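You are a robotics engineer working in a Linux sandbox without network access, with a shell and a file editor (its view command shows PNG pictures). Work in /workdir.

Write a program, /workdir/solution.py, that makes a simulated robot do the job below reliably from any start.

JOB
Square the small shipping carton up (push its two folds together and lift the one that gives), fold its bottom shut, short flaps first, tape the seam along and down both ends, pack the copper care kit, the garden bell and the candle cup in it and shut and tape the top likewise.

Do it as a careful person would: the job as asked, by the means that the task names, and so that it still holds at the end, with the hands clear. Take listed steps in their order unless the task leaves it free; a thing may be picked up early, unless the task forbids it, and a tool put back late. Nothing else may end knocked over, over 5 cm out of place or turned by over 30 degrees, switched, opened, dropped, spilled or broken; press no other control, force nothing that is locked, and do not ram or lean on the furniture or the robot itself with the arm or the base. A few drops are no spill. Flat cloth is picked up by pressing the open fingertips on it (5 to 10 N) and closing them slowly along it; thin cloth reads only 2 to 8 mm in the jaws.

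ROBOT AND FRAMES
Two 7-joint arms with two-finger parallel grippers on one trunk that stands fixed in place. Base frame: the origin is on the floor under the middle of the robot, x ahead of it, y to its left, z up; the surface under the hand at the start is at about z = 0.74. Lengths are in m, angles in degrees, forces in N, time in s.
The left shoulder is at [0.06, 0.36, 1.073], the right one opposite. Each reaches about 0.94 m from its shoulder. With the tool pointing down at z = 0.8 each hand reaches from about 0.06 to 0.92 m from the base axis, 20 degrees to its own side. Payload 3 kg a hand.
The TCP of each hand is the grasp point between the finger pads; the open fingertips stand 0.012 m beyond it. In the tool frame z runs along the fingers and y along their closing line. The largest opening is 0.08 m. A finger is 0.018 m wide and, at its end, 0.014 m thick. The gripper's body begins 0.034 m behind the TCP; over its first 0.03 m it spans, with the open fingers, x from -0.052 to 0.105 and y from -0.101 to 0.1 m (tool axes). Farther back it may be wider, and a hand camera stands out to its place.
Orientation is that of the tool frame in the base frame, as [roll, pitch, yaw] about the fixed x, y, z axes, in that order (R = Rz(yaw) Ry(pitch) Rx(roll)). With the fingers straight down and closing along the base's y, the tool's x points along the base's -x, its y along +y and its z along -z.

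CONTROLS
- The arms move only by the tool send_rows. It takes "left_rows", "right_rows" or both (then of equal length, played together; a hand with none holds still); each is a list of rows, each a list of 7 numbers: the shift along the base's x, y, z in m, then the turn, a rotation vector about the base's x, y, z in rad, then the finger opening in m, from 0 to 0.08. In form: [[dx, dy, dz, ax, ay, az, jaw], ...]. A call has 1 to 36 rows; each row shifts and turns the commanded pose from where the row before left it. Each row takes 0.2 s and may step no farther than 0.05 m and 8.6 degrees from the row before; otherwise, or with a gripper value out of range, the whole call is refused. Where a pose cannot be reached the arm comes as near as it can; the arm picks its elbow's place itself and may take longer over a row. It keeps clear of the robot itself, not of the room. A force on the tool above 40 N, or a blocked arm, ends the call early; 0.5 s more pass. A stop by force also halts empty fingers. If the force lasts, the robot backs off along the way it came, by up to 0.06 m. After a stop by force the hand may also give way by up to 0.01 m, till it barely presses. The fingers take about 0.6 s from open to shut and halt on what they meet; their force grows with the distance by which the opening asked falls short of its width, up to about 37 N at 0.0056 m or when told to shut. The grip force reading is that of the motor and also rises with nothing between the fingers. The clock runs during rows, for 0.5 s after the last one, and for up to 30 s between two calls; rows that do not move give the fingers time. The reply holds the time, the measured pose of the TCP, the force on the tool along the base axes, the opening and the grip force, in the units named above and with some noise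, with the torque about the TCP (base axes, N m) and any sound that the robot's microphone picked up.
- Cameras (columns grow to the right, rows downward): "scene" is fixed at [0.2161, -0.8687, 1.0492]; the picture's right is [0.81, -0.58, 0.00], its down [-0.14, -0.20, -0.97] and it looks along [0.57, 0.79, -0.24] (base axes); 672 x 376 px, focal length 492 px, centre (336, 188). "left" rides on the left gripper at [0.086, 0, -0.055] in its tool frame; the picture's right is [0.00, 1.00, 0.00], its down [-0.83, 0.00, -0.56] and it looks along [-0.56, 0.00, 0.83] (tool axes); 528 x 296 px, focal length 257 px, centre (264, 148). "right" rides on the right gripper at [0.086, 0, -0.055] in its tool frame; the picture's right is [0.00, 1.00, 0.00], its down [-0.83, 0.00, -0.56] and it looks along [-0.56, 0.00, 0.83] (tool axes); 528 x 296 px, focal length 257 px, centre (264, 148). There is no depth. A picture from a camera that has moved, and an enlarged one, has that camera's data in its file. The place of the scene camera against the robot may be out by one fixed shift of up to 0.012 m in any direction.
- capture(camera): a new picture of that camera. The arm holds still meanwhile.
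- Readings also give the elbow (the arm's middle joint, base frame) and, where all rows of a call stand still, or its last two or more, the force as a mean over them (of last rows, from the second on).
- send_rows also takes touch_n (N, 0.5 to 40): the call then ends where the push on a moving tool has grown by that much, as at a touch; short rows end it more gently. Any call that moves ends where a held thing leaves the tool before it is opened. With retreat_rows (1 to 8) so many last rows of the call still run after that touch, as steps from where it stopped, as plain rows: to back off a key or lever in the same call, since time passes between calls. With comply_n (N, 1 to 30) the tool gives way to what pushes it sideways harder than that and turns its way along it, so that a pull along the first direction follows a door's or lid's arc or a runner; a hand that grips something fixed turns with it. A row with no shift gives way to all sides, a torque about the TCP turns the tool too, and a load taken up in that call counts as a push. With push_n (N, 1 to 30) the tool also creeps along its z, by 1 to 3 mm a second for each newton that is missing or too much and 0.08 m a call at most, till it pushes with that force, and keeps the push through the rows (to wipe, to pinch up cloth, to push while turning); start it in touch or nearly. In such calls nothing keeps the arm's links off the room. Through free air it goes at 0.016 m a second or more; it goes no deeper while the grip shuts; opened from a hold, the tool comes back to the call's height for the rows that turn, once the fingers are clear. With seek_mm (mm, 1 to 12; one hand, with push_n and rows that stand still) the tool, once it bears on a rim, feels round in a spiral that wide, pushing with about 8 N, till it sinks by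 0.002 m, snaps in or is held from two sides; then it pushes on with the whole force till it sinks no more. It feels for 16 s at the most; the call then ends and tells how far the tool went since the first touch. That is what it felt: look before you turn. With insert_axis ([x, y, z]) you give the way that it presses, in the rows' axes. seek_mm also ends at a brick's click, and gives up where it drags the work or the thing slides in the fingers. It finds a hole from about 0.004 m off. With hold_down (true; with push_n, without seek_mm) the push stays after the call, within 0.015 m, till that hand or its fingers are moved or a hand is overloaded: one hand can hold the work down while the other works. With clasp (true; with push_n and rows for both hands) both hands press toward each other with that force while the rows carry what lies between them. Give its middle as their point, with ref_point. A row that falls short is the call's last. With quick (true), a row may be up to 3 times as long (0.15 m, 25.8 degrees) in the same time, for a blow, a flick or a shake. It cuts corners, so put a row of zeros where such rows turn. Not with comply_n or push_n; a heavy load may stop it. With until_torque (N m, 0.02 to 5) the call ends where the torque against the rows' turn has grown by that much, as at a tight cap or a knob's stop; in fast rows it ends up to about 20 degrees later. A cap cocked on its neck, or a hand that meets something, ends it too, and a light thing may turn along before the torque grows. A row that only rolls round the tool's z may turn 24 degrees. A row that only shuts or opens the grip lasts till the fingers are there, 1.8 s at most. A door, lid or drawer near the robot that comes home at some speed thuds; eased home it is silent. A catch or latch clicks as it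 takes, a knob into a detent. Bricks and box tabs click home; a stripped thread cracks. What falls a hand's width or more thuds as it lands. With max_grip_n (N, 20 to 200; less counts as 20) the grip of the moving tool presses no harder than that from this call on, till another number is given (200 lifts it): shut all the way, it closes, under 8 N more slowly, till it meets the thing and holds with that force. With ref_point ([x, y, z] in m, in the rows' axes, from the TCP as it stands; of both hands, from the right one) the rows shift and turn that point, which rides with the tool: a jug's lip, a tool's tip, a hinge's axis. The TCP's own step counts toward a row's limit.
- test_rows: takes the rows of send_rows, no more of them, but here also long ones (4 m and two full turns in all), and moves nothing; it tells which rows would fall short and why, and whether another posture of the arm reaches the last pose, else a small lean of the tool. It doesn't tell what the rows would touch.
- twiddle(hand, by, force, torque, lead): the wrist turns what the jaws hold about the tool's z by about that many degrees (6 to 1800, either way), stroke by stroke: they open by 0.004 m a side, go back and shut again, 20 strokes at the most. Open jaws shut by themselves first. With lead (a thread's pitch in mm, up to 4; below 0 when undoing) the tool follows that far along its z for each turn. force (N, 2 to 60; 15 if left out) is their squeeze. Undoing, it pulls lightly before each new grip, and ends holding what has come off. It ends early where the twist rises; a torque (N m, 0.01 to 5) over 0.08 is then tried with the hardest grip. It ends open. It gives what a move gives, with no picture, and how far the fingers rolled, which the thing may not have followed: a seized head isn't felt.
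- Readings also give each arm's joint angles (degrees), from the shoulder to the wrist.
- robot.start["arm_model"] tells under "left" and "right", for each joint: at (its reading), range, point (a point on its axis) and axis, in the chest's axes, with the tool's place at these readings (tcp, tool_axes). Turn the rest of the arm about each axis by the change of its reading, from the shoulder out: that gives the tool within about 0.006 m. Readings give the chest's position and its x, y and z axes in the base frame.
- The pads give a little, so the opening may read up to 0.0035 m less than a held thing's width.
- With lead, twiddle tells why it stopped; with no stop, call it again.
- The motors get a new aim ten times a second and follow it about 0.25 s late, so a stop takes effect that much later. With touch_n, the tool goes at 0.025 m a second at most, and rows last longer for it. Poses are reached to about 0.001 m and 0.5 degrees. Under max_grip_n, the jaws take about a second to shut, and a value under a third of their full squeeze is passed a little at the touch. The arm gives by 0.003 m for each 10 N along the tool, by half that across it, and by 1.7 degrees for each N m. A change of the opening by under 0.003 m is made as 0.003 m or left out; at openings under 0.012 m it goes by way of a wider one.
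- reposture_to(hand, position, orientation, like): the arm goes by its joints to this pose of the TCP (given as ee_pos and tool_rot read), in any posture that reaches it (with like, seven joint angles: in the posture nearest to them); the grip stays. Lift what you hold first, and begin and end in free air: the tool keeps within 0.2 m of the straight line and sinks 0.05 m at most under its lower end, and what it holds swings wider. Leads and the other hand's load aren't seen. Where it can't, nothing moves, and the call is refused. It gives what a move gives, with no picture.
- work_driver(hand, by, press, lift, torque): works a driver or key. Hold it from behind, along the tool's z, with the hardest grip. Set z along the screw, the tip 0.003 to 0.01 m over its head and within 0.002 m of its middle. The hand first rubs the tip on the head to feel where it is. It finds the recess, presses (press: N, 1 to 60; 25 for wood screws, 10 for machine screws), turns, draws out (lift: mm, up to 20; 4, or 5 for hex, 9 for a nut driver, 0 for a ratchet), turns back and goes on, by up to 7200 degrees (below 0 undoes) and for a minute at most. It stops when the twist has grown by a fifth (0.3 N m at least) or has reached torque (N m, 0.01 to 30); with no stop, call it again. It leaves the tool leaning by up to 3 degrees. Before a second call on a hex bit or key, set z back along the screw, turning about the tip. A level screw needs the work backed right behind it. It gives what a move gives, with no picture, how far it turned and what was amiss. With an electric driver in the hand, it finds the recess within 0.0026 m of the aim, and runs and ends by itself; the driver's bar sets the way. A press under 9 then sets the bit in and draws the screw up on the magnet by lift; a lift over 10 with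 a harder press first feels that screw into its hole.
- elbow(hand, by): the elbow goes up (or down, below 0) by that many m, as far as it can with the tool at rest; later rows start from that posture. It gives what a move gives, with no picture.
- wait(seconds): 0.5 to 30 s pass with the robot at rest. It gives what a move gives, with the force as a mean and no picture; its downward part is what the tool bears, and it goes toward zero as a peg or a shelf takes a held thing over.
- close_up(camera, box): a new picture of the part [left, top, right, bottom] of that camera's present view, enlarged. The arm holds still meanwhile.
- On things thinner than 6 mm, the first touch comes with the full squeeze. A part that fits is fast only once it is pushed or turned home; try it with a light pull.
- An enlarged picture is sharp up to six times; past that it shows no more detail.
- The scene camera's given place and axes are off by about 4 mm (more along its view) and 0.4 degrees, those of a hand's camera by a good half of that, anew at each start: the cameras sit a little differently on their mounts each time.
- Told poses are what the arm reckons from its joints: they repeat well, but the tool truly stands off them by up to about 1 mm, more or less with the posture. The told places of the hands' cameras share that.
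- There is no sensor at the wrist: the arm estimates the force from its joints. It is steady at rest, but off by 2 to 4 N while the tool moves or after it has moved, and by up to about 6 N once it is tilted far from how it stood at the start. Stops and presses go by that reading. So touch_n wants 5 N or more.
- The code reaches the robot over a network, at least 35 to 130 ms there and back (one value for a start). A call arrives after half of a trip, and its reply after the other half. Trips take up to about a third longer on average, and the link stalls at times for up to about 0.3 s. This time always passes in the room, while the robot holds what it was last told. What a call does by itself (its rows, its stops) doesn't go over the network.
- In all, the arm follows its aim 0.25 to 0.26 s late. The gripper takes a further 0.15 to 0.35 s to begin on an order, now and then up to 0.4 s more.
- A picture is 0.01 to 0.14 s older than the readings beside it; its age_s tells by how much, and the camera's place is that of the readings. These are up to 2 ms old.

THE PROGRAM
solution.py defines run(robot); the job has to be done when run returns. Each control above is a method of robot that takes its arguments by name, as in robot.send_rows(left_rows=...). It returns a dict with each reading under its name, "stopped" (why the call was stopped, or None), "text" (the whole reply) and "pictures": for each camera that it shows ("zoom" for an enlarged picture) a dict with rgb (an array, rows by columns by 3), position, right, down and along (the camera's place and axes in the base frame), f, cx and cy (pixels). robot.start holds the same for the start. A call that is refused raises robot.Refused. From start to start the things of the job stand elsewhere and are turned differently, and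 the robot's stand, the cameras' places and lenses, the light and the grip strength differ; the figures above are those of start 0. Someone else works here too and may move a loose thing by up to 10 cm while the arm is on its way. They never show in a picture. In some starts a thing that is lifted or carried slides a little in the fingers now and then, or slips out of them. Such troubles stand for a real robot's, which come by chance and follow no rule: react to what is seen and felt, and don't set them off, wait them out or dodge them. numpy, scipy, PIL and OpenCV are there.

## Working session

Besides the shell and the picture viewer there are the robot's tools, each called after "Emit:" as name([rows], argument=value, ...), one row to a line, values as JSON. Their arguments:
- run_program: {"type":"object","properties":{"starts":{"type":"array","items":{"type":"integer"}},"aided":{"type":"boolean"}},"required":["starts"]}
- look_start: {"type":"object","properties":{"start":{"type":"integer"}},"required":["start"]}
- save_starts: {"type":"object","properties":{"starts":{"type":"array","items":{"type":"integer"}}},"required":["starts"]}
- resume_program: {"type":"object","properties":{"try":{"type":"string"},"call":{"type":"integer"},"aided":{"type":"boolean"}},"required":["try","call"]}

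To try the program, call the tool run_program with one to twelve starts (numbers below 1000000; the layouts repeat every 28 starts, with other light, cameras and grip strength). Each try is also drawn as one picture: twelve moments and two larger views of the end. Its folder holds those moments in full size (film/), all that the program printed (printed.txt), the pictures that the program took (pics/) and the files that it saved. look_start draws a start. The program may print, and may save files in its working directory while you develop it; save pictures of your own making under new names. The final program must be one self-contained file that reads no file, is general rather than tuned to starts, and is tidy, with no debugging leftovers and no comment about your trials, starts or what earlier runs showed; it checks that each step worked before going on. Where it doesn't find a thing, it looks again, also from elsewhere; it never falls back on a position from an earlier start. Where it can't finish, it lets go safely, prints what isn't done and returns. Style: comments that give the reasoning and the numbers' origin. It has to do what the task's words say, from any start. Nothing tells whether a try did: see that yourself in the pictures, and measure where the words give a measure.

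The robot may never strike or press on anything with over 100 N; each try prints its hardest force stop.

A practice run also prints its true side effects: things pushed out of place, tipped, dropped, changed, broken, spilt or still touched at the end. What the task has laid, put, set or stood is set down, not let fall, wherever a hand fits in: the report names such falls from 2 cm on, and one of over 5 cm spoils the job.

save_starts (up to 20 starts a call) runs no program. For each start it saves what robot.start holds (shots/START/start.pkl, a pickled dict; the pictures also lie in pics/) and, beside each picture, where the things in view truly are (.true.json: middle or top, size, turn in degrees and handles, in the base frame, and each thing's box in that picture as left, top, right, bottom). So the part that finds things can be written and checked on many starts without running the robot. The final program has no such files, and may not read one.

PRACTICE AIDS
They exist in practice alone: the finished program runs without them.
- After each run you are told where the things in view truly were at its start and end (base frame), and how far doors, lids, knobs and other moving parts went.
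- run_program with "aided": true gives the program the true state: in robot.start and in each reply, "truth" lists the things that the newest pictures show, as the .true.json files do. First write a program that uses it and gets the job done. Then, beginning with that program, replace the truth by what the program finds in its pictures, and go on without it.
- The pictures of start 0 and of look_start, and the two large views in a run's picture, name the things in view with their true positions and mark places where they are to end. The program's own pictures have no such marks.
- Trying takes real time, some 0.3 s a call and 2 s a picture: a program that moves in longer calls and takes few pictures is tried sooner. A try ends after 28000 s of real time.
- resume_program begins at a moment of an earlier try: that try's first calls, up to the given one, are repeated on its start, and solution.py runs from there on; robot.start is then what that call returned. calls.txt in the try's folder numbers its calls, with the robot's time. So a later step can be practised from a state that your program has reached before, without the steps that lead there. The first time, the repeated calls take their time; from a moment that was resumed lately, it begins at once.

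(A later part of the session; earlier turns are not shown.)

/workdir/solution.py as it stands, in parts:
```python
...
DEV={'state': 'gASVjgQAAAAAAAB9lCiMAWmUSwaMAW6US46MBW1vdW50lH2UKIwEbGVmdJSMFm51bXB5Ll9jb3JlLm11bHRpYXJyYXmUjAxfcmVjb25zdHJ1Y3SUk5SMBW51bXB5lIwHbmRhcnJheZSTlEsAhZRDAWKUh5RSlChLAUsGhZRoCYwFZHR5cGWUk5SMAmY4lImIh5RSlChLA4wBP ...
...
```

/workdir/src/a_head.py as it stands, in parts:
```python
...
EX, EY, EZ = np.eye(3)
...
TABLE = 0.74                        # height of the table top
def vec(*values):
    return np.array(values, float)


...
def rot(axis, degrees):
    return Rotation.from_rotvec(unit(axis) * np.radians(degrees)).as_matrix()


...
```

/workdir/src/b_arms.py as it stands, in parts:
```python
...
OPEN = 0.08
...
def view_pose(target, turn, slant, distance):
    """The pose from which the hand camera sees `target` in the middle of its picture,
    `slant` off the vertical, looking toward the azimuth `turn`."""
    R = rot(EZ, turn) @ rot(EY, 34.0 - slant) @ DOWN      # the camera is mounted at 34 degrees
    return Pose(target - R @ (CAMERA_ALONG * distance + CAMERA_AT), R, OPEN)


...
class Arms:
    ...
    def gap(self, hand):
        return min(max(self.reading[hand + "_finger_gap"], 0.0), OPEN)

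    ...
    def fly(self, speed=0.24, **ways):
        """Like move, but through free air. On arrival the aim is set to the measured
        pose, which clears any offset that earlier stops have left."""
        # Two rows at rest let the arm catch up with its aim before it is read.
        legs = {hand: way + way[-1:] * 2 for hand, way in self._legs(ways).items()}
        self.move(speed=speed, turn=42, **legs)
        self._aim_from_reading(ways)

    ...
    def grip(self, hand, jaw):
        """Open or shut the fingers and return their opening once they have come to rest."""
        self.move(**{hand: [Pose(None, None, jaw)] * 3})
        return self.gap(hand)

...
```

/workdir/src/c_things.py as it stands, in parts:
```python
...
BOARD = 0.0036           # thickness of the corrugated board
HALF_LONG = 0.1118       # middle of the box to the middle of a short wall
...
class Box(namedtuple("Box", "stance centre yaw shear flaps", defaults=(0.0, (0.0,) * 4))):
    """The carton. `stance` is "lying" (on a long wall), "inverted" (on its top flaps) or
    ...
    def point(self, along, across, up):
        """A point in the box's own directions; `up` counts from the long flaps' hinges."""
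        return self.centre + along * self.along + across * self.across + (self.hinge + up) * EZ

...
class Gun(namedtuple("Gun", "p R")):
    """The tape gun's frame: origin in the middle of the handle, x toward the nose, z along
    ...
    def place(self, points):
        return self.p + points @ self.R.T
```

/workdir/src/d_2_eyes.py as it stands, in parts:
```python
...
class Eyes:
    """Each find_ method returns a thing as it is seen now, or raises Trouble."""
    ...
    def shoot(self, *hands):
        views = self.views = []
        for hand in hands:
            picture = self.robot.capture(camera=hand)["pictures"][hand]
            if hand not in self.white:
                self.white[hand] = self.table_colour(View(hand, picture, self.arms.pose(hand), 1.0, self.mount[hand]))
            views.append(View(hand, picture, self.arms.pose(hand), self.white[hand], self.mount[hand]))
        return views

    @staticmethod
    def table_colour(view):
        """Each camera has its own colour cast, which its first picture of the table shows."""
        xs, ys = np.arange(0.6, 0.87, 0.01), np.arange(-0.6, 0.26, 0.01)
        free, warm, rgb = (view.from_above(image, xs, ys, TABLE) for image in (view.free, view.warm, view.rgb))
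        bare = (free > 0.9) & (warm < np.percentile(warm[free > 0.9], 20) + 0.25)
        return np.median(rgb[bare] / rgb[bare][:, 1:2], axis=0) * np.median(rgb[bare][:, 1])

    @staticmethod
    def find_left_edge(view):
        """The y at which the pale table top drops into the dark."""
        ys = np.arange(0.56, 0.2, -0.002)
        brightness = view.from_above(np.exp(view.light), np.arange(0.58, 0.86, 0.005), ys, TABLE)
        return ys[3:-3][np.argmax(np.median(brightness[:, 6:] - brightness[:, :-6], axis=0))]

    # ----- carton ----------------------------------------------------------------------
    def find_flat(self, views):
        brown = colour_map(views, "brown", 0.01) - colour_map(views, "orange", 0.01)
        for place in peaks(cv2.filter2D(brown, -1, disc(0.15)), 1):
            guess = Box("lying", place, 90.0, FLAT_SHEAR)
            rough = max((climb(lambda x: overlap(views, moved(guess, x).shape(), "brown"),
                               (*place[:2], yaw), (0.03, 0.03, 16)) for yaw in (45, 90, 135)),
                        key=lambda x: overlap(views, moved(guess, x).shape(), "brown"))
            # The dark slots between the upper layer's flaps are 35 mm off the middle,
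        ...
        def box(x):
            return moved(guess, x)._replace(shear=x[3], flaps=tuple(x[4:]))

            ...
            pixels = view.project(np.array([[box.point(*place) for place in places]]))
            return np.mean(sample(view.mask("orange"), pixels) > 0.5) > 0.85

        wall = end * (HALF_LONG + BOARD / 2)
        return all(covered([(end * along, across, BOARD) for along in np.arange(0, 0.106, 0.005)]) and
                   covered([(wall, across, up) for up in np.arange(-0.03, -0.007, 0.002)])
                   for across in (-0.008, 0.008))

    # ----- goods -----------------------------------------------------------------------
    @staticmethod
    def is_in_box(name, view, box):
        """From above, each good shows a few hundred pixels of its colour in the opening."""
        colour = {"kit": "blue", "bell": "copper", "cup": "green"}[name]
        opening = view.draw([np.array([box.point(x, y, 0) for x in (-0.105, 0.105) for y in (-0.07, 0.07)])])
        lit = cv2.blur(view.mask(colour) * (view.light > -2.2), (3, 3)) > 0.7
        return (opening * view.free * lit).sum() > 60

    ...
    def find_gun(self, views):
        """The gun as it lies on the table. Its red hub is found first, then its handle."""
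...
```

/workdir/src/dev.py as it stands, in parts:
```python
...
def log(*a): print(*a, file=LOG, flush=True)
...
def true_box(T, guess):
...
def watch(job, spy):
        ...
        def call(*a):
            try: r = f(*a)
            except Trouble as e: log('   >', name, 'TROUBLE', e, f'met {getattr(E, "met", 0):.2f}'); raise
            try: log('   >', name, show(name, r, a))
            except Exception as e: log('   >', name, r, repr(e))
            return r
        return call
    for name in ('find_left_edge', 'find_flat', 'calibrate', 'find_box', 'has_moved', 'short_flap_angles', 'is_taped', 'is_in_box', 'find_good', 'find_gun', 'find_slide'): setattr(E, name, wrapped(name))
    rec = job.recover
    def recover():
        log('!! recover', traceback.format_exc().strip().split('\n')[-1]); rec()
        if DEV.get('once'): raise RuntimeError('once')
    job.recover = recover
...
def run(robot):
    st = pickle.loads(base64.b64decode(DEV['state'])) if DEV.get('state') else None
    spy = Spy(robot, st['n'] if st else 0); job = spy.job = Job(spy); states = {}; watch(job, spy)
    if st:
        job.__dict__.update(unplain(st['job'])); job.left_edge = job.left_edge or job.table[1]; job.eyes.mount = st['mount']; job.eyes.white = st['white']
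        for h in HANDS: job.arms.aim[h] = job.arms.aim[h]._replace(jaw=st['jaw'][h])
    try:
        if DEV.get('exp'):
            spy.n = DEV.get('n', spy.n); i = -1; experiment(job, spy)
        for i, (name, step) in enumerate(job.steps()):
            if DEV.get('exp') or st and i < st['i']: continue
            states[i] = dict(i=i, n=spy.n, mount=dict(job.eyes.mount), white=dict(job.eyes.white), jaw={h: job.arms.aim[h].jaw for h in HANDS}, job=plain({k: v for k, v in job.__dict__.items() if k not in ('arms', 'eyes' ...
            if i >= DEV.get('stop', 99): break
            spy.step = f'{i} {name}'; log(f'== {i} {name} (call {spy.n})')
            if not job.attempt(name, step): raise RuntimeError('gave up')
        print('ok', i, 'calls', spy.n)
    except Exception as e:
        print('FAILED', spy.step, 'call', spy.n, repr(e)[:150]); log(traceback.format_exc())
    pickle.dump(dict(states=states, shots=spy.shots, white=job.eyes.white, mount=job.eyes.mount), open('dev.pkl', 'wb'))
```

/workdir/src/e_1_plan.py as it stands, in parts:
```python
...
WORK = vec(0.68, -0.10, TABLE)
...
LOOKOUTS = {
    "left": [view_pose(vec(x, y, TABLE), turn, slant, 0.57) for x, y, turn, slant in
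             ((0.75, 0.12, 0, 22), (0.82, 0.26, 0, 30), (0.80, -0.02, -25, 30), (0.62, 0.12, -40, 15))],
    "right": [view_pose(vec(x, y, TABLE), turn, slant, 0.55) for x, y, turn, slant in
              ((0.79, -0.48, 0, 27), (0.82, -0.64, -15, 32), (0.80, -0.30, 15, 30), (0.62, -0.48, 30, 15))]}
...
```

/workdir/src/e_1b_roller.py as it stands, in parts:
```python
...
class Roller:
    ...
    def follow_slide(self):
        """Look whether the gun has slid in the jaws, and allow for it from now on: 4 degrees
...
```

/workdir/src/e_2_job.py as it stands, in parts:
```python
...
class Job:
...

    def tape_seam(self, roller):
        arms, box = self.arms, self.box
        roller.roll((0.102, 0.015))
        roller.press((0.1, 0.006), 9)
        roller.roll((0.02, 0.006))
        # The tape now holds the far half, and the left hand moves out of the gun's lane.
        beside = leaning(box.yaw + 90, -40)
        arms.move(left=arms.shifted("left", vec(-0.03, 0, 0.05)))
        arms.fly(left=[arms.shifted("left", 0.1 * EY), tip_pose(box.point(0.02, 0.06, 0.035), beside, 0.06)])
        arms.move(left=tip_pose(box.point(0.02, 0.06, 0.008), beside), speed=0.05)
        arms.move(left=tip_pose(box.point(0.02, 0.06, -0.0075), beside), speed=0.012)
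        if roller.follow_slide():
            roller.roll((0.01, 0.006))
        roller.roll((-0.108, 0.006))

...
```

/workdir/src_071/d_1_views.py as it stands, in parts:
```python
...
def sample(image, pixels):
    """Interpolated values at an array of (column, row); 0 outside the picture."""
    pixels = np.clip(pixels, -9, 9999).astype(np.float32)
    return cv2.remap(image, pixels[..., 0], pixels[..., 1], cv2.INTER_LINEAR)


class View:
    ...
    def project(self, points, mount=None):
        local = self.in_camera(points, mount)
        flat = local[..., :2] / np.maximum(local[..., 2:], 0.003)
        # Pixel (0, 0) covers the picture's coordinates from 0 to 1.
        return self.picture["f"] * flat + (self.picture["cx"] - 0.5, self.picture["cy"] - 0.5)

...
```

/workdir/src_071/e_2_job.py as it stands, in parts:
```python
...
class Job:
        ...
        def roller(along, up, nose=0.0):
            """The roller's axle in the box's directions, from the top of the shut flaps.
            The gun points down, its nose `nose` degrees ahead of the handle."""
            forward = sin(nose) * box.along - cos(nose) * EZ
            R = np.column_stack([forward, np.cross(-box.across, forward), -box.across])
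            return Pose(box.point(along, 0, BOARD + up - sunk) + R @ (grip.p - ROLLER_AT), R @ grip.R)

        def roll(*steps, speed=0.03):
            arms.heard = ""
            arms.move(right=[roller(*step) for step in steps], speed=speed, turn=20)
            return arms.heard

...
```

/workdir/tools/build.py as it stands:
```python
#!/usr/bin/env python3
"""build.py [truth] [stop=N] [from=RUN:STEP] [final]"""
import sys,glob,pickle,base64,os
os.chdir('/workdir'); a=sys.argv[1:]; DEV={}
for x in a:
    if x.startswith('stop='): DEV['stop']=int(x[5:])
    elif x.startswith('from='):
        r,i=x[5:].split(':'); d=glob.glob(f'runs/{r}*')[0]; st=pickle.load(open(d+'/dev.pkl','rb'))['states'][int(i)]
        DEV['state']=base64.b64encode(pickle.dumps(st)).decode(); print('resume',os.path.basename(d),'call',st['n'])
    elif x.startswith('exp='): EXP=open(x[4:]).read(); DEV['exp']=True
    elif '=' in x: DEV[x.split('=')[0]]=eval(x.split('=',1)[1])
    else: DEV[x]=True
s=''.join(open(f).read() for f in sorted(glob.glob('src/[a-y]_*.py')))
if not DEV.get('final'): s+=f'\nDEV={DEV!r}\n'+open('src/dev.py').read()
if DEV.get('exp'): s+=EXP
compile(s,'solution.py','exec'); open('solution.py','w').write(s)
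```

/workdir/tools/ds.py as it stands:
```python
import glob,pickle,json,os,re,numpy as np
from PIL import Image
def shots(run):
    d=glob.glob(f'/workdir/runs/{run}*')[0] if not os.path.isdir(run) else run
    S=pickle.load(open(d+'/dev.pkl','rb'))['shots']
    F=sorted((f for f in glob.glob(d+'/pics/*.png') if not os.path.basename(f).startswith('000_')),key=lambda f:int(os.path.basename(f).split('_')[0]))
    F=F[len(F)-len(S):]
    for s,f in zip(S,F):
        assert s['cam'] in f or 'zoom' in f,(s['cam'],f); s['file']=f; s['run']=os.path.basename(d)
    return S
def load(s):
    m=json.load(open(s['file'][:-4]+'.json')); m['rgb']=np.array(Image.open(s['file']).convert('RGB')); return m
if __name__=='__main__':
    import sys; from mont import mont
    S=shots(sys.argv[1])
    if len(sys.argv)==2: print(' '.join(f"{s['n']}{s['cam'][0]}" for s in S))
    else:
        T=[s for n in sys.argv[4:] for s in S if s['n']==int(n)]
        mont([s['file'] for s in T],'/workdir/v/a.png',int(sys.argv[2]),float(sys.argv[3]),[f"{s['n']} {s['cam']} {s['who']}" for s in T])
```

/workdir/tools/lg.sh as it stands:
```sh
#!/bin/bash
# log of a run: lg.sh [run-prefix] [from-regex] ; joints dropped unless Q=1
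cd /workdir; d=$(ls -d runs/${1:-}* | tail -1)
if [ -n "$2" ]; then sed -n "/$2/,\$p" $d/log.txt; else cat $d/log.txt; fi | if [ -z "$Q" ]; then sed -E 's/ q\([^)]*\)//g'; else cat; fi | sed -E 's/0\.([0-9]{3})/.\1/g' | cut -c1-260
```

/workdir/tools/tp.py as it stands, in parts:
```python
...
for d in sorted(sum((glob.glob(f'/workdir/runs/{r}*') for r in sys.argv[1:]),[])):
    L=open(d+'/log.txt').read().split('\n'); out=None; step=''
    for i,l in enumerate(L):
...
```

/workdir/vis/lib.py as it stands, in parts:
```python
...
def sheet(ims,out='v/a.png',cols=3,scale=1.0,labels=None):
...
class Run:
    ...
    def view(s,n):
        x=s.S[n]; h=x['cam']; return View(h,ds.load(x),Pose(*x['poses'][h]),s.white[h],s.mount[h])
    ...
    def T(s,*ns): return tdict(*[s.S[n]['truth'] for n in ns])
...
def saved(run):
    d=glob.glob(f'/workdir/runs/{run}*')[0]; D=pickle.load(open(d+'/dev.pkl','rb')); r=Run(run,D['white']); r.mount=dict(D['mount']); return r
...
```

View /workdir/runs/079_start26/film.png

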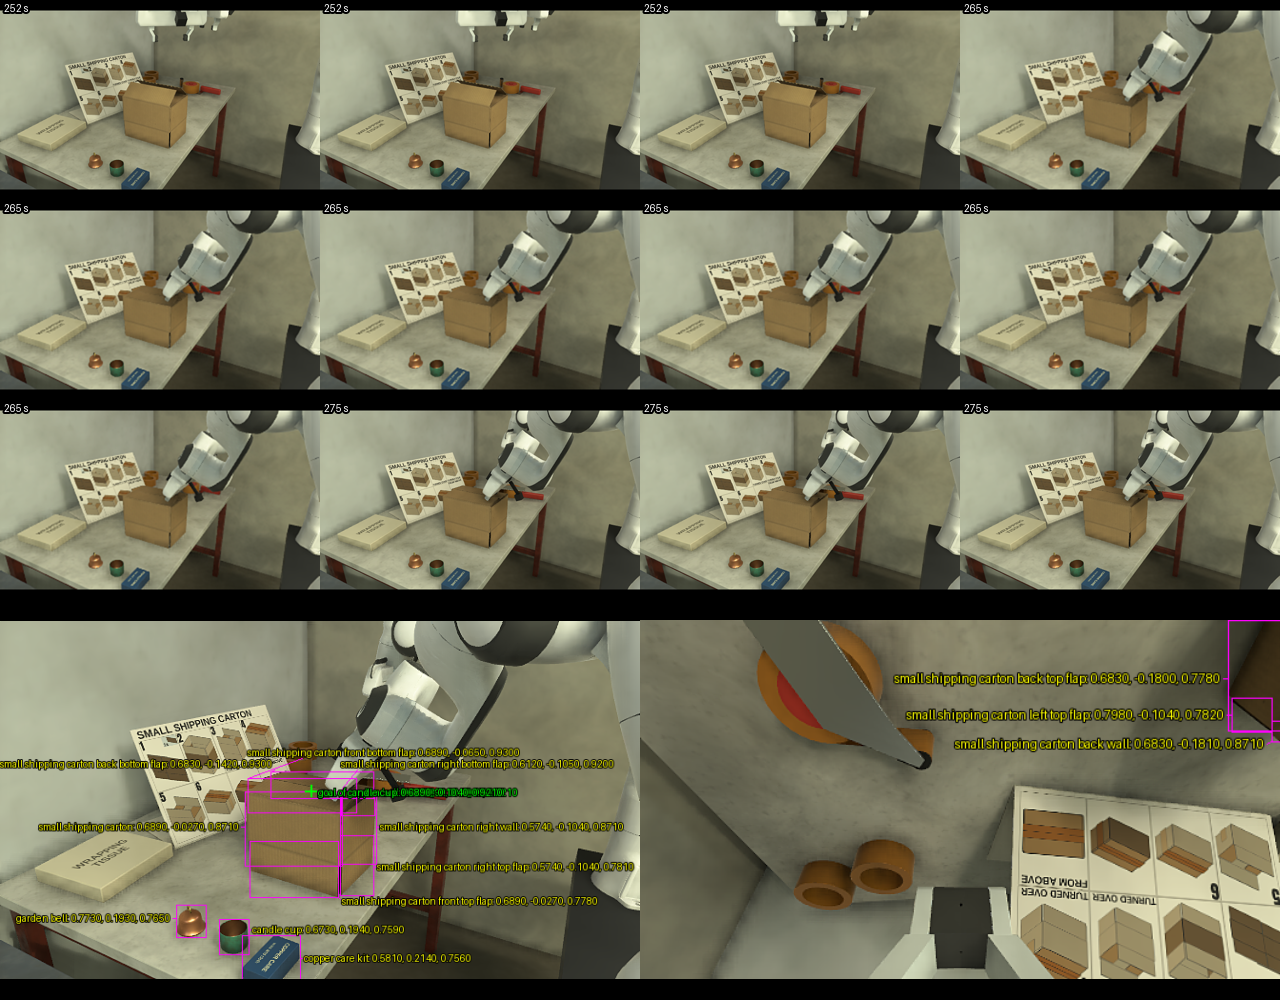

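```bash
cd /workdir; ls runs | wc -l; grep -H "left the tool" runs/*/log.txt 2>/dev/null | grep -v "^runs/[^:]*:\(!!\|Trouble\|<run\| \)" | sed -E 's/ q\([^)]*\)//g; s/runs\///; s/\/log.txt//; s/the held thing left.*//' | cut -c1-200; echo; grep -l "left the tool" runs/*/printed.txt | tr '\n' ' '
```

```text
116
067_start0:11 [12] park_goods:536 L p(0.690 0.043 0.834) F(-1 0 0) T(-0.09 -0.23 -0.10) g7.2/0 stopped in row 5 (left hand): 
069_start0:246 [444] pack:1255 L p(0.773 0.198 0.840) F(-2 0 2) g0.0 stopped in row 4 (left hand): 
069_start9:165 [291] take_gun:1574<seal:1534 R p(0.698 -0.578 0.870) F(0 -0 -1) g0.0 stopped in row 9 (right hand): 
071_start18:269 [483] pack:1280 L p(0.841 0.186 0.944) F(0 1 -2) g0.0 heard: thud | stopped in row 10 (left hand): 
071_start26:190 [325] take_gun:1599<seal:1559 R p(0.677 -0.697 0.861) F(-1 -1 -1) g0.0 stopped in row 8 (right hand): 
077_start26:235 [406] take_gun:1733<seal:1683 R p(0.677 -0.697 0.870) F(-1 -2 -1) T(0.23 -0.11 -0.04) g0.0/15 stopped in row 9 (right hand): 
079_start26:159 [275] come_beside:1041 R p(0.679 -0.476 1.042) F(-0 0 0) T(0.08 0.20 0.09) g0.0/15 heard: thud | stopped in row 6 (right hand): 

runs/006_start0/printed.txt runs/067_start0/printed.txt runs/069_start0/printed.txt runs/069_start9/printed.txt runs/071_start18/printed.txt runs/071_start26/printed.txt runs/077_start26/printed.txt runs/079_start26/printed.txt 
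```

Emit:
resume_program(try="071_start26", call=142, aided=true)

```text
start 26: the program ran to its end; ended at 357 s after 70 calls; force stops 0; side effects: ship carton back bottom is still touched; ship carton front bottom is still touched; ship gun is still touched; picture: runs/080_start26/film.png
truly, at the start (base frame, m): small shipping carton middle [0.722, -0.269, 0.742], turned -90.0 degrees; copper care kit middle [0.605, 0.007, 0.756], turned 9.0 degrees; small shipping carton inside top [0.672, -0.269, 0.818], turned -90.0 degrees; garden bell middle [0.713, 0.052, 0.765], turned 152.0 degrees; candle cup middle [0.714, -0.079, 0.759], turned 115.0 degrees; small shipping carton back bottom flap middle [0.627, -0.418, 0.751], turned to 0.0 degrees (shut 90.0, open 0.0); small shipping carton front bottom flap middle [0.628, -0.268, 0.742], turned to 0.0 degrees (shut 90.0, open 0.0); small shipping carton back wall middle [0.721, -0.419, 0.751], turned to 178.0 degrees (shut 90.0, open 0.0); small shipping carton left bottom flap middle [0.632, -0.233, 0.748], turned to 0.0 degrees (shut 90.0, open 0.0); small shipping carton left wall middle [0.722, -0.234, 0.748], turned to 2.0 degrees (shut 90.0, open 0.0); small shipping carton back top flap middle [0.815, -0.419, 0.751], turned to 0.0 degrees (shut 90.0, open 0.0); small shipping carton front top flap middle [0.815, -0.269, 0.742], turned to 0.0 degrees (shut 90.0, open 0.0); small shipping carton left top flap middle [0.812, -0.234, 0.748], turned to 0.0 degrees (shut 90.0, open 0.0); red tape gun middle [0.711, -0.682, 0.769], turned -7.0 degrees
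truly, at the end (base frame, m): small shipping carton middle [0.689, -0.026, 0.871], turned -180.0 degrees; copper care kit middle [0.581, 0.214, 0.756], turned 90.0 degrees; small shipping carton inside top [0.689, -0.103, 0.921], turned -180.0 degrees; garden bell middle [0.773, 0.193, 0.765], turned 152.0 degrees; candle cup middle [0.673, 0.194, 0.759], turned 114.0 degrees; small shipping carton right bottom flap middle [0.612, -0.104, 0.92], turned to 94.9 degrees (shut 90.0, open 0.0); red tape gun middle [0.872, -0.107, 1.019], turned -92.0 degrees; small shipping carton right wall middle [0.574, -0.103, 0.871], turned to 87.4 degrees (shut 90.0, open 0.0); small shipping carton back bottom flap middle [0.683, -0.141, 0.927], turned to 90.4 degrees (shut 90.0, open 0.0); small shipping carton front bottom flap middle [0.689, -0.064, 0.927], turned to 90.4 degrees (shut 90.0, open 0.0); small shipping carton back wall middle [0.683, -0.179, 0.871], turned to 92.6 degrees (shut 90.0, open 0.0); small shipping carton left bottom flap middle [0.76, -0.101, 0.92], turned to 94.6 degrees (shut 90.0, open 0.0); small shipping carton right top flap middle [0.574, -0.103, 0.781], turned to -0.0 degrees (shut 90.0, open 0.0); small shipping carton left wall middle [0.798, -0.103, 0.871], turned to 87.4 degrees (shut 90.0, open 0.0); small shipping carton front top flap middle [0.689, -0.026, 0.778], turned to 0.2 degrees (shut 90.0, open 0.0); carton leaflet middle [1.049, -0.245, 0.873], turned -105.0 degrees
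truly, parts that move: small shipping carton back bottom flap turns from 90 (shut) to 0 (open) degrees: 0 at the start, 0 to 90.4 on the way, 90.4 at the end; small shipping carton front bottom flap turns from 90 (shut) to 0 (open) degrees: 0 at the start, 0 to 90.5 on the way, 90.4 at the end; small shipping carton back wall turns from 90 (shut) to 0 (open) degrees: 178 at the start, 92.6 to 178 on the way, 92.6 at the end; small shipping carton left bottom flap turns from 90 (shut) to 0 (open) degrees: 0 at the start, 0 to 94.6 on the way, 94.6 at the end; small shipping carton left wall turns from 90 (shut) to 0 (open) degrees: 2 at the start, 2 to 87.4 on the way, 87.4 at the end; small shipping carton back top flap turns from 90 (shut) to 0 (open) degrees: 0 at the start, 0 to 1.3 on the way, 1.2 at the end; small shipping carton front top flap turns from 90 (shut) to 0 (open) degrees: 0 at the start, 0 to 0.6 on the way, 0.2 at the end; small shipping carton left top flap turns from 90 (shut) to 0 (open) degrees: 0 at the start, 0 to 0 on the way, -0 at the end
ok 16 calls 212
```

```bash
cd /workdir; tools/lg.sh 080 | grep -E "VAR|!!|left the"
```

```text
VAR B - r r - - r S dT 0.87 0.78 dF 3.2 2.3 gap 22.7 23.8
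VAR D - r r - - - S dT 0.65 0.75 dF 3.6 4.4 gap 23.0 24.9
VAR C - - - r r - r S dT 0.75 0.67 dF 4.3 4.3 gap 23.0 25.2
VAR A - - - - - - S dT 0.76 0.82 dF 4.1 3.5 gap 22.7 23.5
VAR B - - - r - - S dT 0.73 0.69 dF 4.4 3.5 gap 22.4 23.8
VAR C TROUBLE the gun does not sit in the fingers as it should ['-']
```

```bash
cd /workdir; cat > ex/t7.py <<'EOF'
def experiment(job, spy):
    a = job.arms
    a.grip('right', OPEN)
    for pose in LOOKOUTS['right'] + [view_pose(vec(0.72,-0.5,TABLE), 0, 5, 0.33), view_pose(vec(0.72,-0.5,TABLE), 60, 30, 0.3)]:
        a.fly(right=pose); job.eyes.shoot('right'); log(spy.truth.get('red tape gun'))
        try: job.eyes.find_gun(job.eyes.views)
        except Trouble: pass
EOF
python3 tools/build.py from=077:6 exp=ex/t7.py n=159; grep -n "LOOKOUTS\|^REST\|OVER_ALL =\|^WORK" -A3 src/e_1_plan.py | head -50
```

```text
resume 077_start26 call 142
8:WORK = vec(0.68, -0.10, TABLE)
9-# The hands rest where their cameras see the box from the front left and the front right.
10:REST = {hand: view_pose(WORK + 0.12 * EZ, -50 * SIDE[hand], 39, 0.5) for hand in HANDS}
11:REST_JOINTS = {"left": (8, -5, 22, 106, 3, 74, -21), "right": (2, -17, 6, 118, 5, 75, -43)}
12-# Views of each hand's half of the table. The later ones are for what the first one misses.
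13:LOOKOUTS = {
14-    "left": [view_pose(vec(x, y, TABLE), turn, slant, 0.57) for x, y, turn, slant in
15-             ((0.75, 0.12, 0, 22), (0.82, 0.26, 0, 30), (0.80, -0.02, -25, 30), (0.62, 0.12, -40, 15))],
16-    "right": [view_pose(vec(x, y, TABLE), turn, slant, 0.55) for x, y, turn, slant in
--
19:OVER_ALL = 1.06     # a TCP this high clears the highest flap, 0.26 m over the table
20-
21-# How the goods are held for packing and where they go. All three are stacked in the 70 mm
22-# strip that the top's short flaps do not sweep: the kit across the bottom, the bell and
```

Emit:
resume_program(try="079_start26", call=159, aided=true)

```text
start 26: the program ran to its end; ended at 293 s after 10 calls; force stops 0; side effects: ship carton back bottom is still touched; ship carton front bottom is still touched; picture: runs/081_start26/film.png
truly, at the start (base frame, m): small shipping carton middle [0.722, -0.269, 0.742], turned -90.0 degrees; copper care kit middle [0.605, 0.007, 0.756], turned 9.0 degrees; small shipping carton inside top [0.672, -0.269, 0.818], turned -90.0 degrees; garden bell middle [0.713, 0.052, 0.765], turned 152.0 degrees; candle cup middle [0.714, -0.079, 0.759], turned 115.0 degrees; small shipping carton back bottom flap middle [0.627, -0.418, 0.751], turned to 0.0 degrees (shut 90.0, open 0.0); small shipping carton front bottom flap middle [0.628, -0.268, 0.742], turned to 0.0 degrees (shut 90.0, open 0.0); small shipping carton back wall middle [0.721, -0.419, 0.751], turned to 178.0 degrees (shut 90.0, open 0.0); small shipping carton left bottom flap middle [0.632, -0.233, 0.748], turned to 0.0 degrees (shut 90.0, open 0.0); small shipping carton left wall middle [0.722, -0.234, 0.748], turned to 2.0 degrees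 (shut 90.0, open 0.0); small shipping carton back top flap middle [0.815, -0.419, 0.751], turned to 0.0 degrees (shut 90.0, open 0.0); small shipping carton front top flap middle [0.815, -0.269, 0.742], turned to 0.0 degrees (shut 90.0, open 0.0); small shipping carton left top flap middle [0.812, -0.234, 0.748], turned to 0.0 degrees (shut 90.0, open 0.0); red tape gun middle [0.711, -0.682, 0.769], turned -7.0 degrees
truly, at the end (base frame, m): small shipping carton middle [0.689, -0.027, 0.871], turned -180.0 degrees; copper care kit middle [0.581, 0.214, 0.756], turned 90.0 degrees; small shipping carton inside top [0.689, -0.103, 0.921], turned -180.0 degrees; garden bell middle [0.773, 0.193, 0.765], turned 152.0 degrees; candle cup middle [0.673, 0.194, 0.759], turned 114.0 degrees; small shipping carton right bottom flap middle [0.612, -0.105, 0.92], turned to 94.9 degrees (shut 90.0, open 0.0); small shipping carton right wall middle [0.574, -0.104, 0.871], turned to 87.4 degrees (shut 90.0, open 0.0); small shipping carton back bottom flap middle [0.683, -0.142, 0.927], turned to 90.3 degrees (shut 90.0, open 0.0); small shipping carton front bottom flap middle [0.689, -0.065, 0.927], turned to 90.4 degrees (shut 90.0, open 0.0); small shipping carton back wall middle [0.683, -0.18, 0.871], turned to 92.6 degrees (shut 90.0, open 0.0); small shipping carton left bottom flap middle [0.76, -0.102, 0.92], turned to 94.6 degrees (shut 90.0, open 0.0); small shipping carton right top flap middle [0.574, -0.103, 0.781], turned to -0.0 degrees (shut 90.0, open 0.0); small shipping carton back top flap middle [0.683, -0.18, 0.778], turned to 0.9 degrees (shut 90.0, open 0.0); small shipping carton front top flap middle [0.689, -0.027, 0.778], turned to 0.3 degrees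 (shut 90.0, open 0.0); small shipping carton left top flap middle [0.798, -0.103, 0.782], turned to -0.0 degrees (shut 90.0, open 0.0); red tape gun middle [0.823, -0.4, 0.767], turned 138.0 degrees
truly, parts that move: small shipping carton back bottom flap turns from 90 (shut) to 0 (open) degrees: 0 at the start, 0 to 90.3 on the way, 90.3 at the end; small shipping carton front bottom flap turns from 90 (shut) to 0 (open) degrees: 0 at the start, 0 to 90.4 on the way, 90.4 at the end; small shipping carton back wall turns from 90 (shut) to 0 (open) degrees: 178 at the start, 92.6 to 178 on the way, 92.6 at the end; small shipping carton left bottom flap turns from 90 (shut) to 0 (open) degrees: 0 at the start, 0 to 94.6 on the way, 94.6 at the end; small shipping carton left wall turns from 90 (shut) to 0 (open) degrees: 2 at the start, 2 to 2 on the way, 2 at the end; small shipping carton back top flap turns from 90 (shut) to 0 (open) degrees: 0 at the start, 0 to 1.3 on the way, 0.9 at the end; small shipping carton front top flap turns from 90 (shut) to 0 (open) degrees: 0 at the start, -0.1 to 0.6 on the way, 0.3 at the end; small shipping carton left top flap turns from 90 (shut) to 0 (open) degrees: 0 at the start, 0 to 0 on the way, -0 at the end
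FAILED  call 169 Trouble('a pose was out of reach')
```

```bash
cd /workdir; tools/lg.sh 081 | cut -c1-330; cd tools; python3 ds.py 081
```

```text
160 [281]  R p(.844 -.242 1.054) F(-2 3 -1) g79.5 heard: thud
161 [285]  R p(.618 -.480 1.166) F(0 -1 -0) g79.5 
{'name': 'red tape gun', 'centre': [.823, -0.4, .767], 'size': [.307, .125, .058], 'yaw': 138.0, 'tilt': 176, 'foot_top_z': [.727, .808], 'handles': [[0.88, -.475, .761]]}
   > find_gun TROUBLE the tape gun is not in sight met 0.07
163 [287]  R p(.620 -.587 1.148) F(-0 -2 -1) g79.5 
{'name': 'red tape gun', 'centre': [.823, -0.4, .767], 'size': [.307, .125, .058], 'yaw': 138.0, 'tilt': 176, 'foot_top_z': [.727, .808], 'handles': [[0.88, -.475, .761]]}
   > find_gun TROUBLE the tape gun is not in sight met 0.10
165 [289]  R p(.614 -.350 1.156) F(-1 0 -1) g79.5 
{'name': 'red tape gun', 'centre': [.823, -0.4, .767], 'size': [.307, .125, .058], 'yaw': 138.0, 'tilt': 176, 'foot_top_z': [.727, .808], 'handles': [[0.88, -.475, .761]]}
   > find_gun TROUBLE the tape gun is not in sight met 0.08
167 [291]  R p(.551 -.519 1.191) F(-1 -1 -1) g79.5 
{'name': 'red tape gun', 'centre': [.823, -0.4, .767], 'size': [.307, .125, .058], 'yaw': 138.0, 'tilt': 176, 'foot_top_z': [.727, .808], 'handles': [[0.88, -.475, .761]]}
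   > find_gun TROUBLE the tape gun is not in sight met 0.06
169 [293]  R p(.731 -.500 .986) F(0 -0 -2) g79.5 right hand out of reach, approached as far as the arm can: row 6 (row 6: the arm is stretched; short by .011 m and 1.0 degrees)
Traceback (most recent call last):
  File "solution.py", line 1942, in run
    spy.n = DEV.get('n', spy.n); i = -1; experiment(job, spy)
                                         ~~~~~~~~~~^^^^^^^^^^
  File "solution.py", line 1957, in experiment
    a.fly(right=pose); job.eyes.shoot('right'); log(spy.truth.get('red tape gun'))
    ~~~~~^^^^^^^^^^^^
  File "solution.py", line 218, in fly
    self.move(speed=speed, turn=42, **legs)
    ~~~~~~~~~^^^^^^^^^^^^^^^^^^^^^^^^^^^^^^
  File "solution.py", line 191, in move
    raise Trouble(reason)
<run_path>.Trouble: a pose was out of reach

162r 164r 166r 168r
```

```bash
cd /workdir/tools; python3 ds.py 081 2 1.4 162 164 166 168
```

```text
(no output)
```

View /workdir/v/a.png

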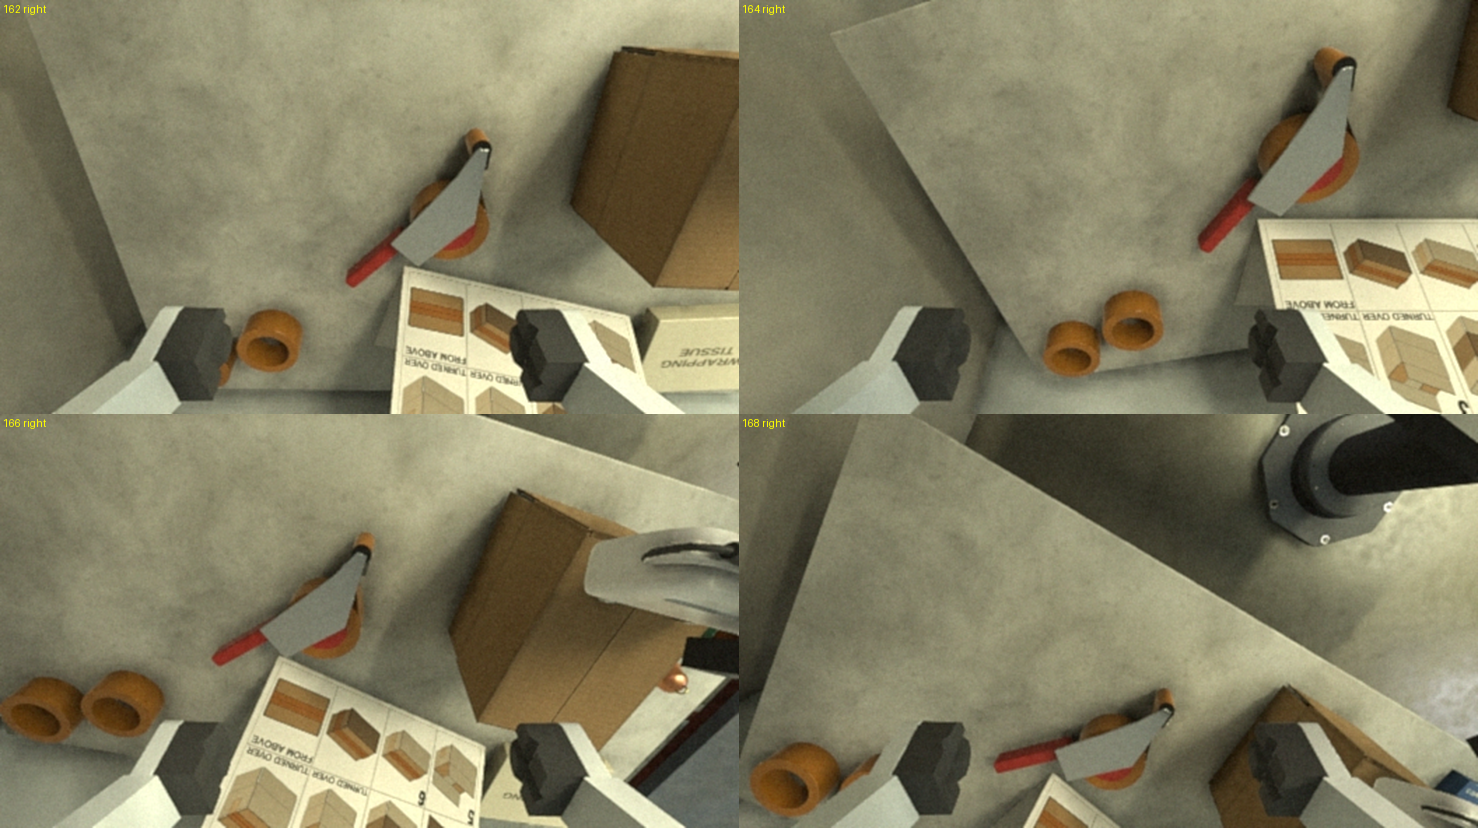

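```bash
cd /workdir; cat > vis/t21.py <<'EOF'
exec(open('/workdir/vis/lib.py').read())
r=saved('081'); ims=[]
for n in (162,164,166):
    v=r.view(n); t=r.T(n)['red tape gun']; g=Gun(vec(*t['handles'][0]), rot(EZ,t['yaw'])@rot(EY,-3.0)@rot(EX,180))
    print(g.R.T@(vec(*t['centre'])-g.p))
    for z in (-0.029,-0.018):
        xs=np.arange(-0.07,0.29,0.0005); ys=np.arange(0.09,-0.07,-0.0005)
        P=np.array([[ (x,y,z) for x in xs] for y in ys]); im=sample(v.picture['rgb'],v.project(g.place(P))).copy()
        for x in np.arange(-0.05,0.29,0.05): cv2.line(im,(int((x+0.07)*2000),0),(int((x+0.07)*2000),8),(0,255,255))
        for y in (-0.0444,0): cv2.line(im,(0,int((0.09-y)*2000)),(719,int((0.09-y)*2000)),(0,255,255))
        cv2.circle(im,(int((0.2368+0.07)*2000),int((0.09+0.0324)*2000)),24,(0,255,0))
        cv2.circle(im,(int((0.1295+0.07)*2000),int((0.09-0.027)*2000)),106,(0,255,0))
        ims.append(im)
sheet(ims,cols=2)
EOF
python3 vis/t21.py
```

```text
[ 0.0927  0.0176 -0.0011]
[ 0.0927  0.0176 -0.0011]
[ 0.0927  0.0176 -0.0011]
```

View /workdir/v/a.png

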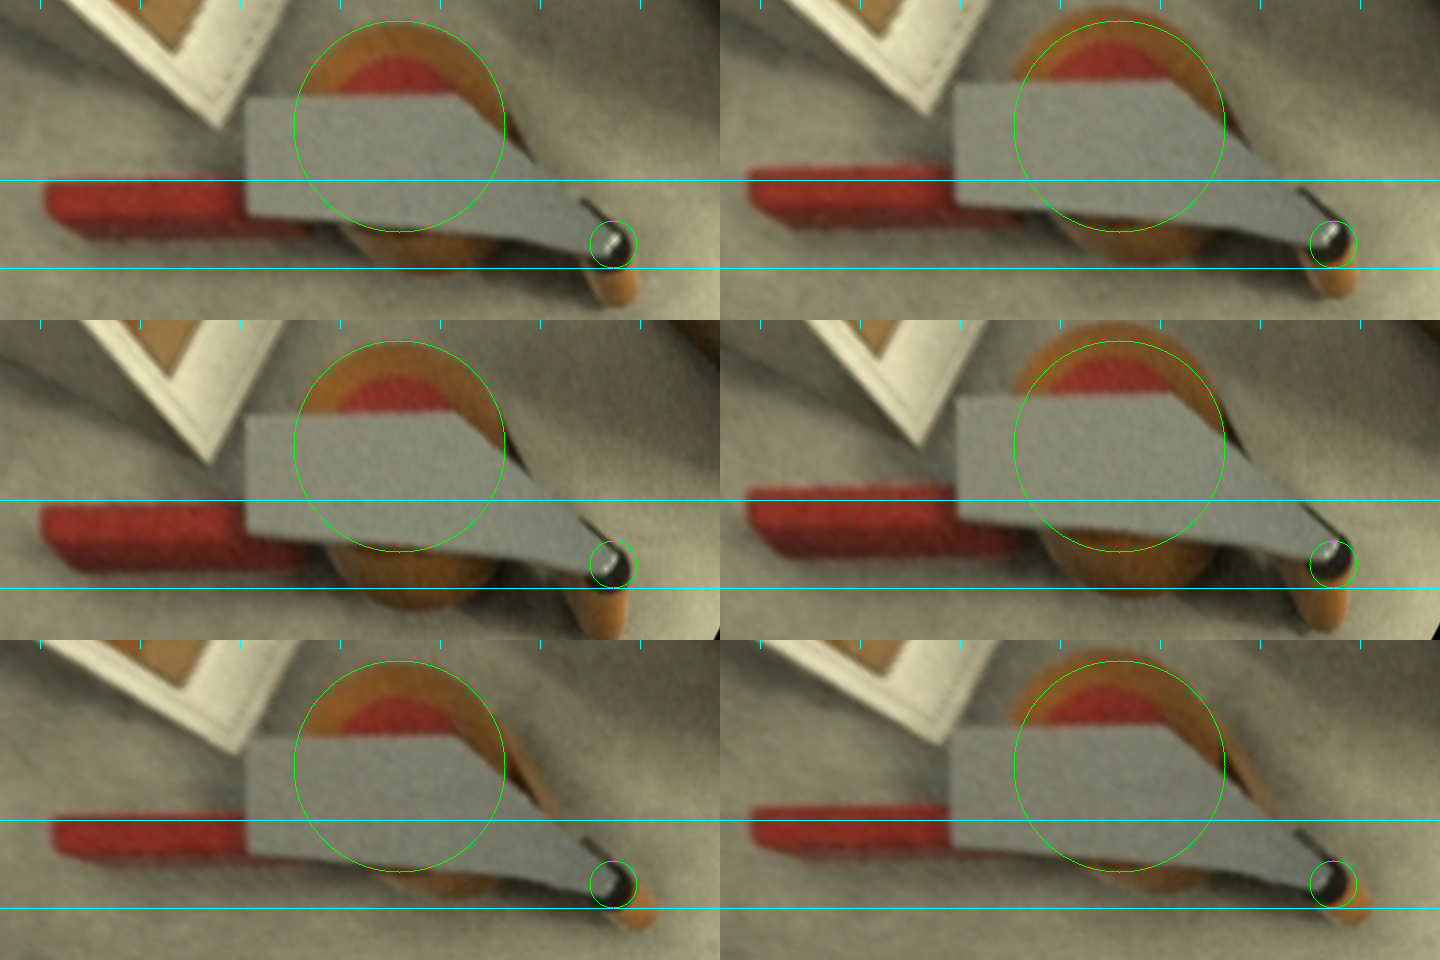

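```bash
cd /workdir; python3 - <<'EOF'
s=open('src/d_2_eyes.py').read()
a=s.index("    @staticmethod\n    def is_taped"); b=s.index("    # ----- goods ---")
s=s[:a]+'''    @staticmethod
    def is_taped(view, box, end):
        """Whether there is tape on both sides of the seam for 30 mm down the far (1) or the
        near (-1) wall. From the near end the whole top is checked too."""
        def covered(line):
            def warmth(across):
                return sample(view.warm, view.project(np.array([[box.point(x, across, z) for x, z in line]])))

            # Seen at a slant the glossy tape pales, but it stays 0.28 warmer than the board.
            board = np.median([warmth(-0.05), warmth(0.05)])
            return all(np.mean(warmth(across) > board + 0.13) > 0.8 for across in (-0.008, 0.008))

        return (covered([(end * (HALF_LONG + BOARD / 2), up) for up in np.arange(-0.03, -0.007, 0.002)]) and
                (end > 0 or covered([(along, BOARD) for along in np.arange(-0.105, 0.106, 0.005)])))

'''+s[b:]
open('src/d_2_eyes.py','w').write(s)

s=open('src/e_2_job.py').read()
a=s.index("    @staticmethod\n    def tape_far_wall"); b=s.index("    def tape_seam")
s=s[:a]+'''    @staticmethod
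    def tape_far_wall(roller):
        """The roller meets the wall at 0.126 m, and the gun gives by 2 mm for each newton.
        The tape sticks from 4 N on, which is about all that a weak grip can bring. So the
        gun leans over the box as far as its side plate allows, and its weight helps."""
        roller.roll((0.134, -0.051, 8), speed=0.1)
        if roller.follow_slide():
            roller.roll((0.134, -0.051, 8))
        roller.roll((0.111, -0.051, 5), speed=0.03)
        # The push has to keep growing, for jaws that were prised open do not spring back.
        roller.roll((0.098, -0.004, 8), speed=0.05)
        # The roller is lifted over the edge, where it would catch; the tape bridges the gap.
        roller.roll((0.108, 0.006, 8), (0.108, 0.016, 4))
        roller.follow_slide()

'''+s[b:]
open('src/e_2_job.py','w').write(s)

s=open('src/dev.py').read()
s=s.replace("    rec = job.recover\n","""    if DEV.get('weak'):
        tg = job.take_gun
        def take_gun():
            spy.send_rows(right_rows=[[0, 0, 0, 0, 0, 0, job.arms.aim['right'].jaw]], max_grip_n=20 if spy.step.startswith('6') else 200); tg()
        job.take_gun = take_gun
    rec = job.recover
""").replace("('arms', 'eyes', 'recover')","('arms', 'eyes', 'recover', 'take_gun')")
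open('src/dev.py','w').write(s)
EOF
cat > vis/t23.py <<'EOF'
exec(open('/workdir/vis/lib.py').read())
for run in sys.argv[1:]:
  r=saved(run); out=[]
  for n,s in r.S.items():
    if not (s['who'].startswith('seal') or 'is_sealed' in s['who']): continue
    v=r.view(n); T=r.T(n)
    if 'c' not in T: T=r.T(*[k for k in r.S if n-8<k<=n])
    b=true_box(T,Box('inverted' if int(s['step'].split()[0])<10 else 'upright',WORK,0.0))
    end=1 if (v.position-b.centre)@b.along>0 else -1
    if abs((v.position-b.centre)@b.along)<0.14 or abs((v.position-b.centre)@b.across)>0.08: continue
    out.append(f'{n}{"f" if end>0 else "n"}:{int(Eyes.is_taped(v,b,end))}')
  print(run,*out)
EOF
python3 vis/t23.py 077 $(ls runs | grep -E "^0(69|70|71)"); python3 tools/build.py T weak
```

```text
077 201n:1 204f:0 215n:1 218f:0 246n:1 249f:0 306n:1 309f:1 320n:1 323f:1 385n:1 388f:1 399n:1 402f:1 463n:1 466f:1
069_start0 192n:1 400n:1
069_start17 173n:1 367n:1
069_start5 180n:1 374n:1
069_start9 223n:1 428n:1
070_start1 191n:1 400n:1
070_start10 174n:1 368n:1
070_start11 194n:1 387n:1
070_start12 210n:1 406n:1
070_start14 187n:1 381n:1
070_start15
070_start2 181n:1 387n:1
070_start3 176n:1 371n:1
070_start4 173n:1 379n:1
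070_start6
070_start7
070_start8 161n:1 370n:1
071_start15 202n:1 396n:0 452n:1
071_start16
071_start18 204n:1 426n:1
071_start19 173n:1 368n:1
071_start20 160n:1 368n:1
071_start21 175n:1 369n:1
071_start23 192n:1 387n:1
071_start24
071_start26
071_start27
071_start6 188n:1 383n:1
071_start7 168n:1 435n:1
```

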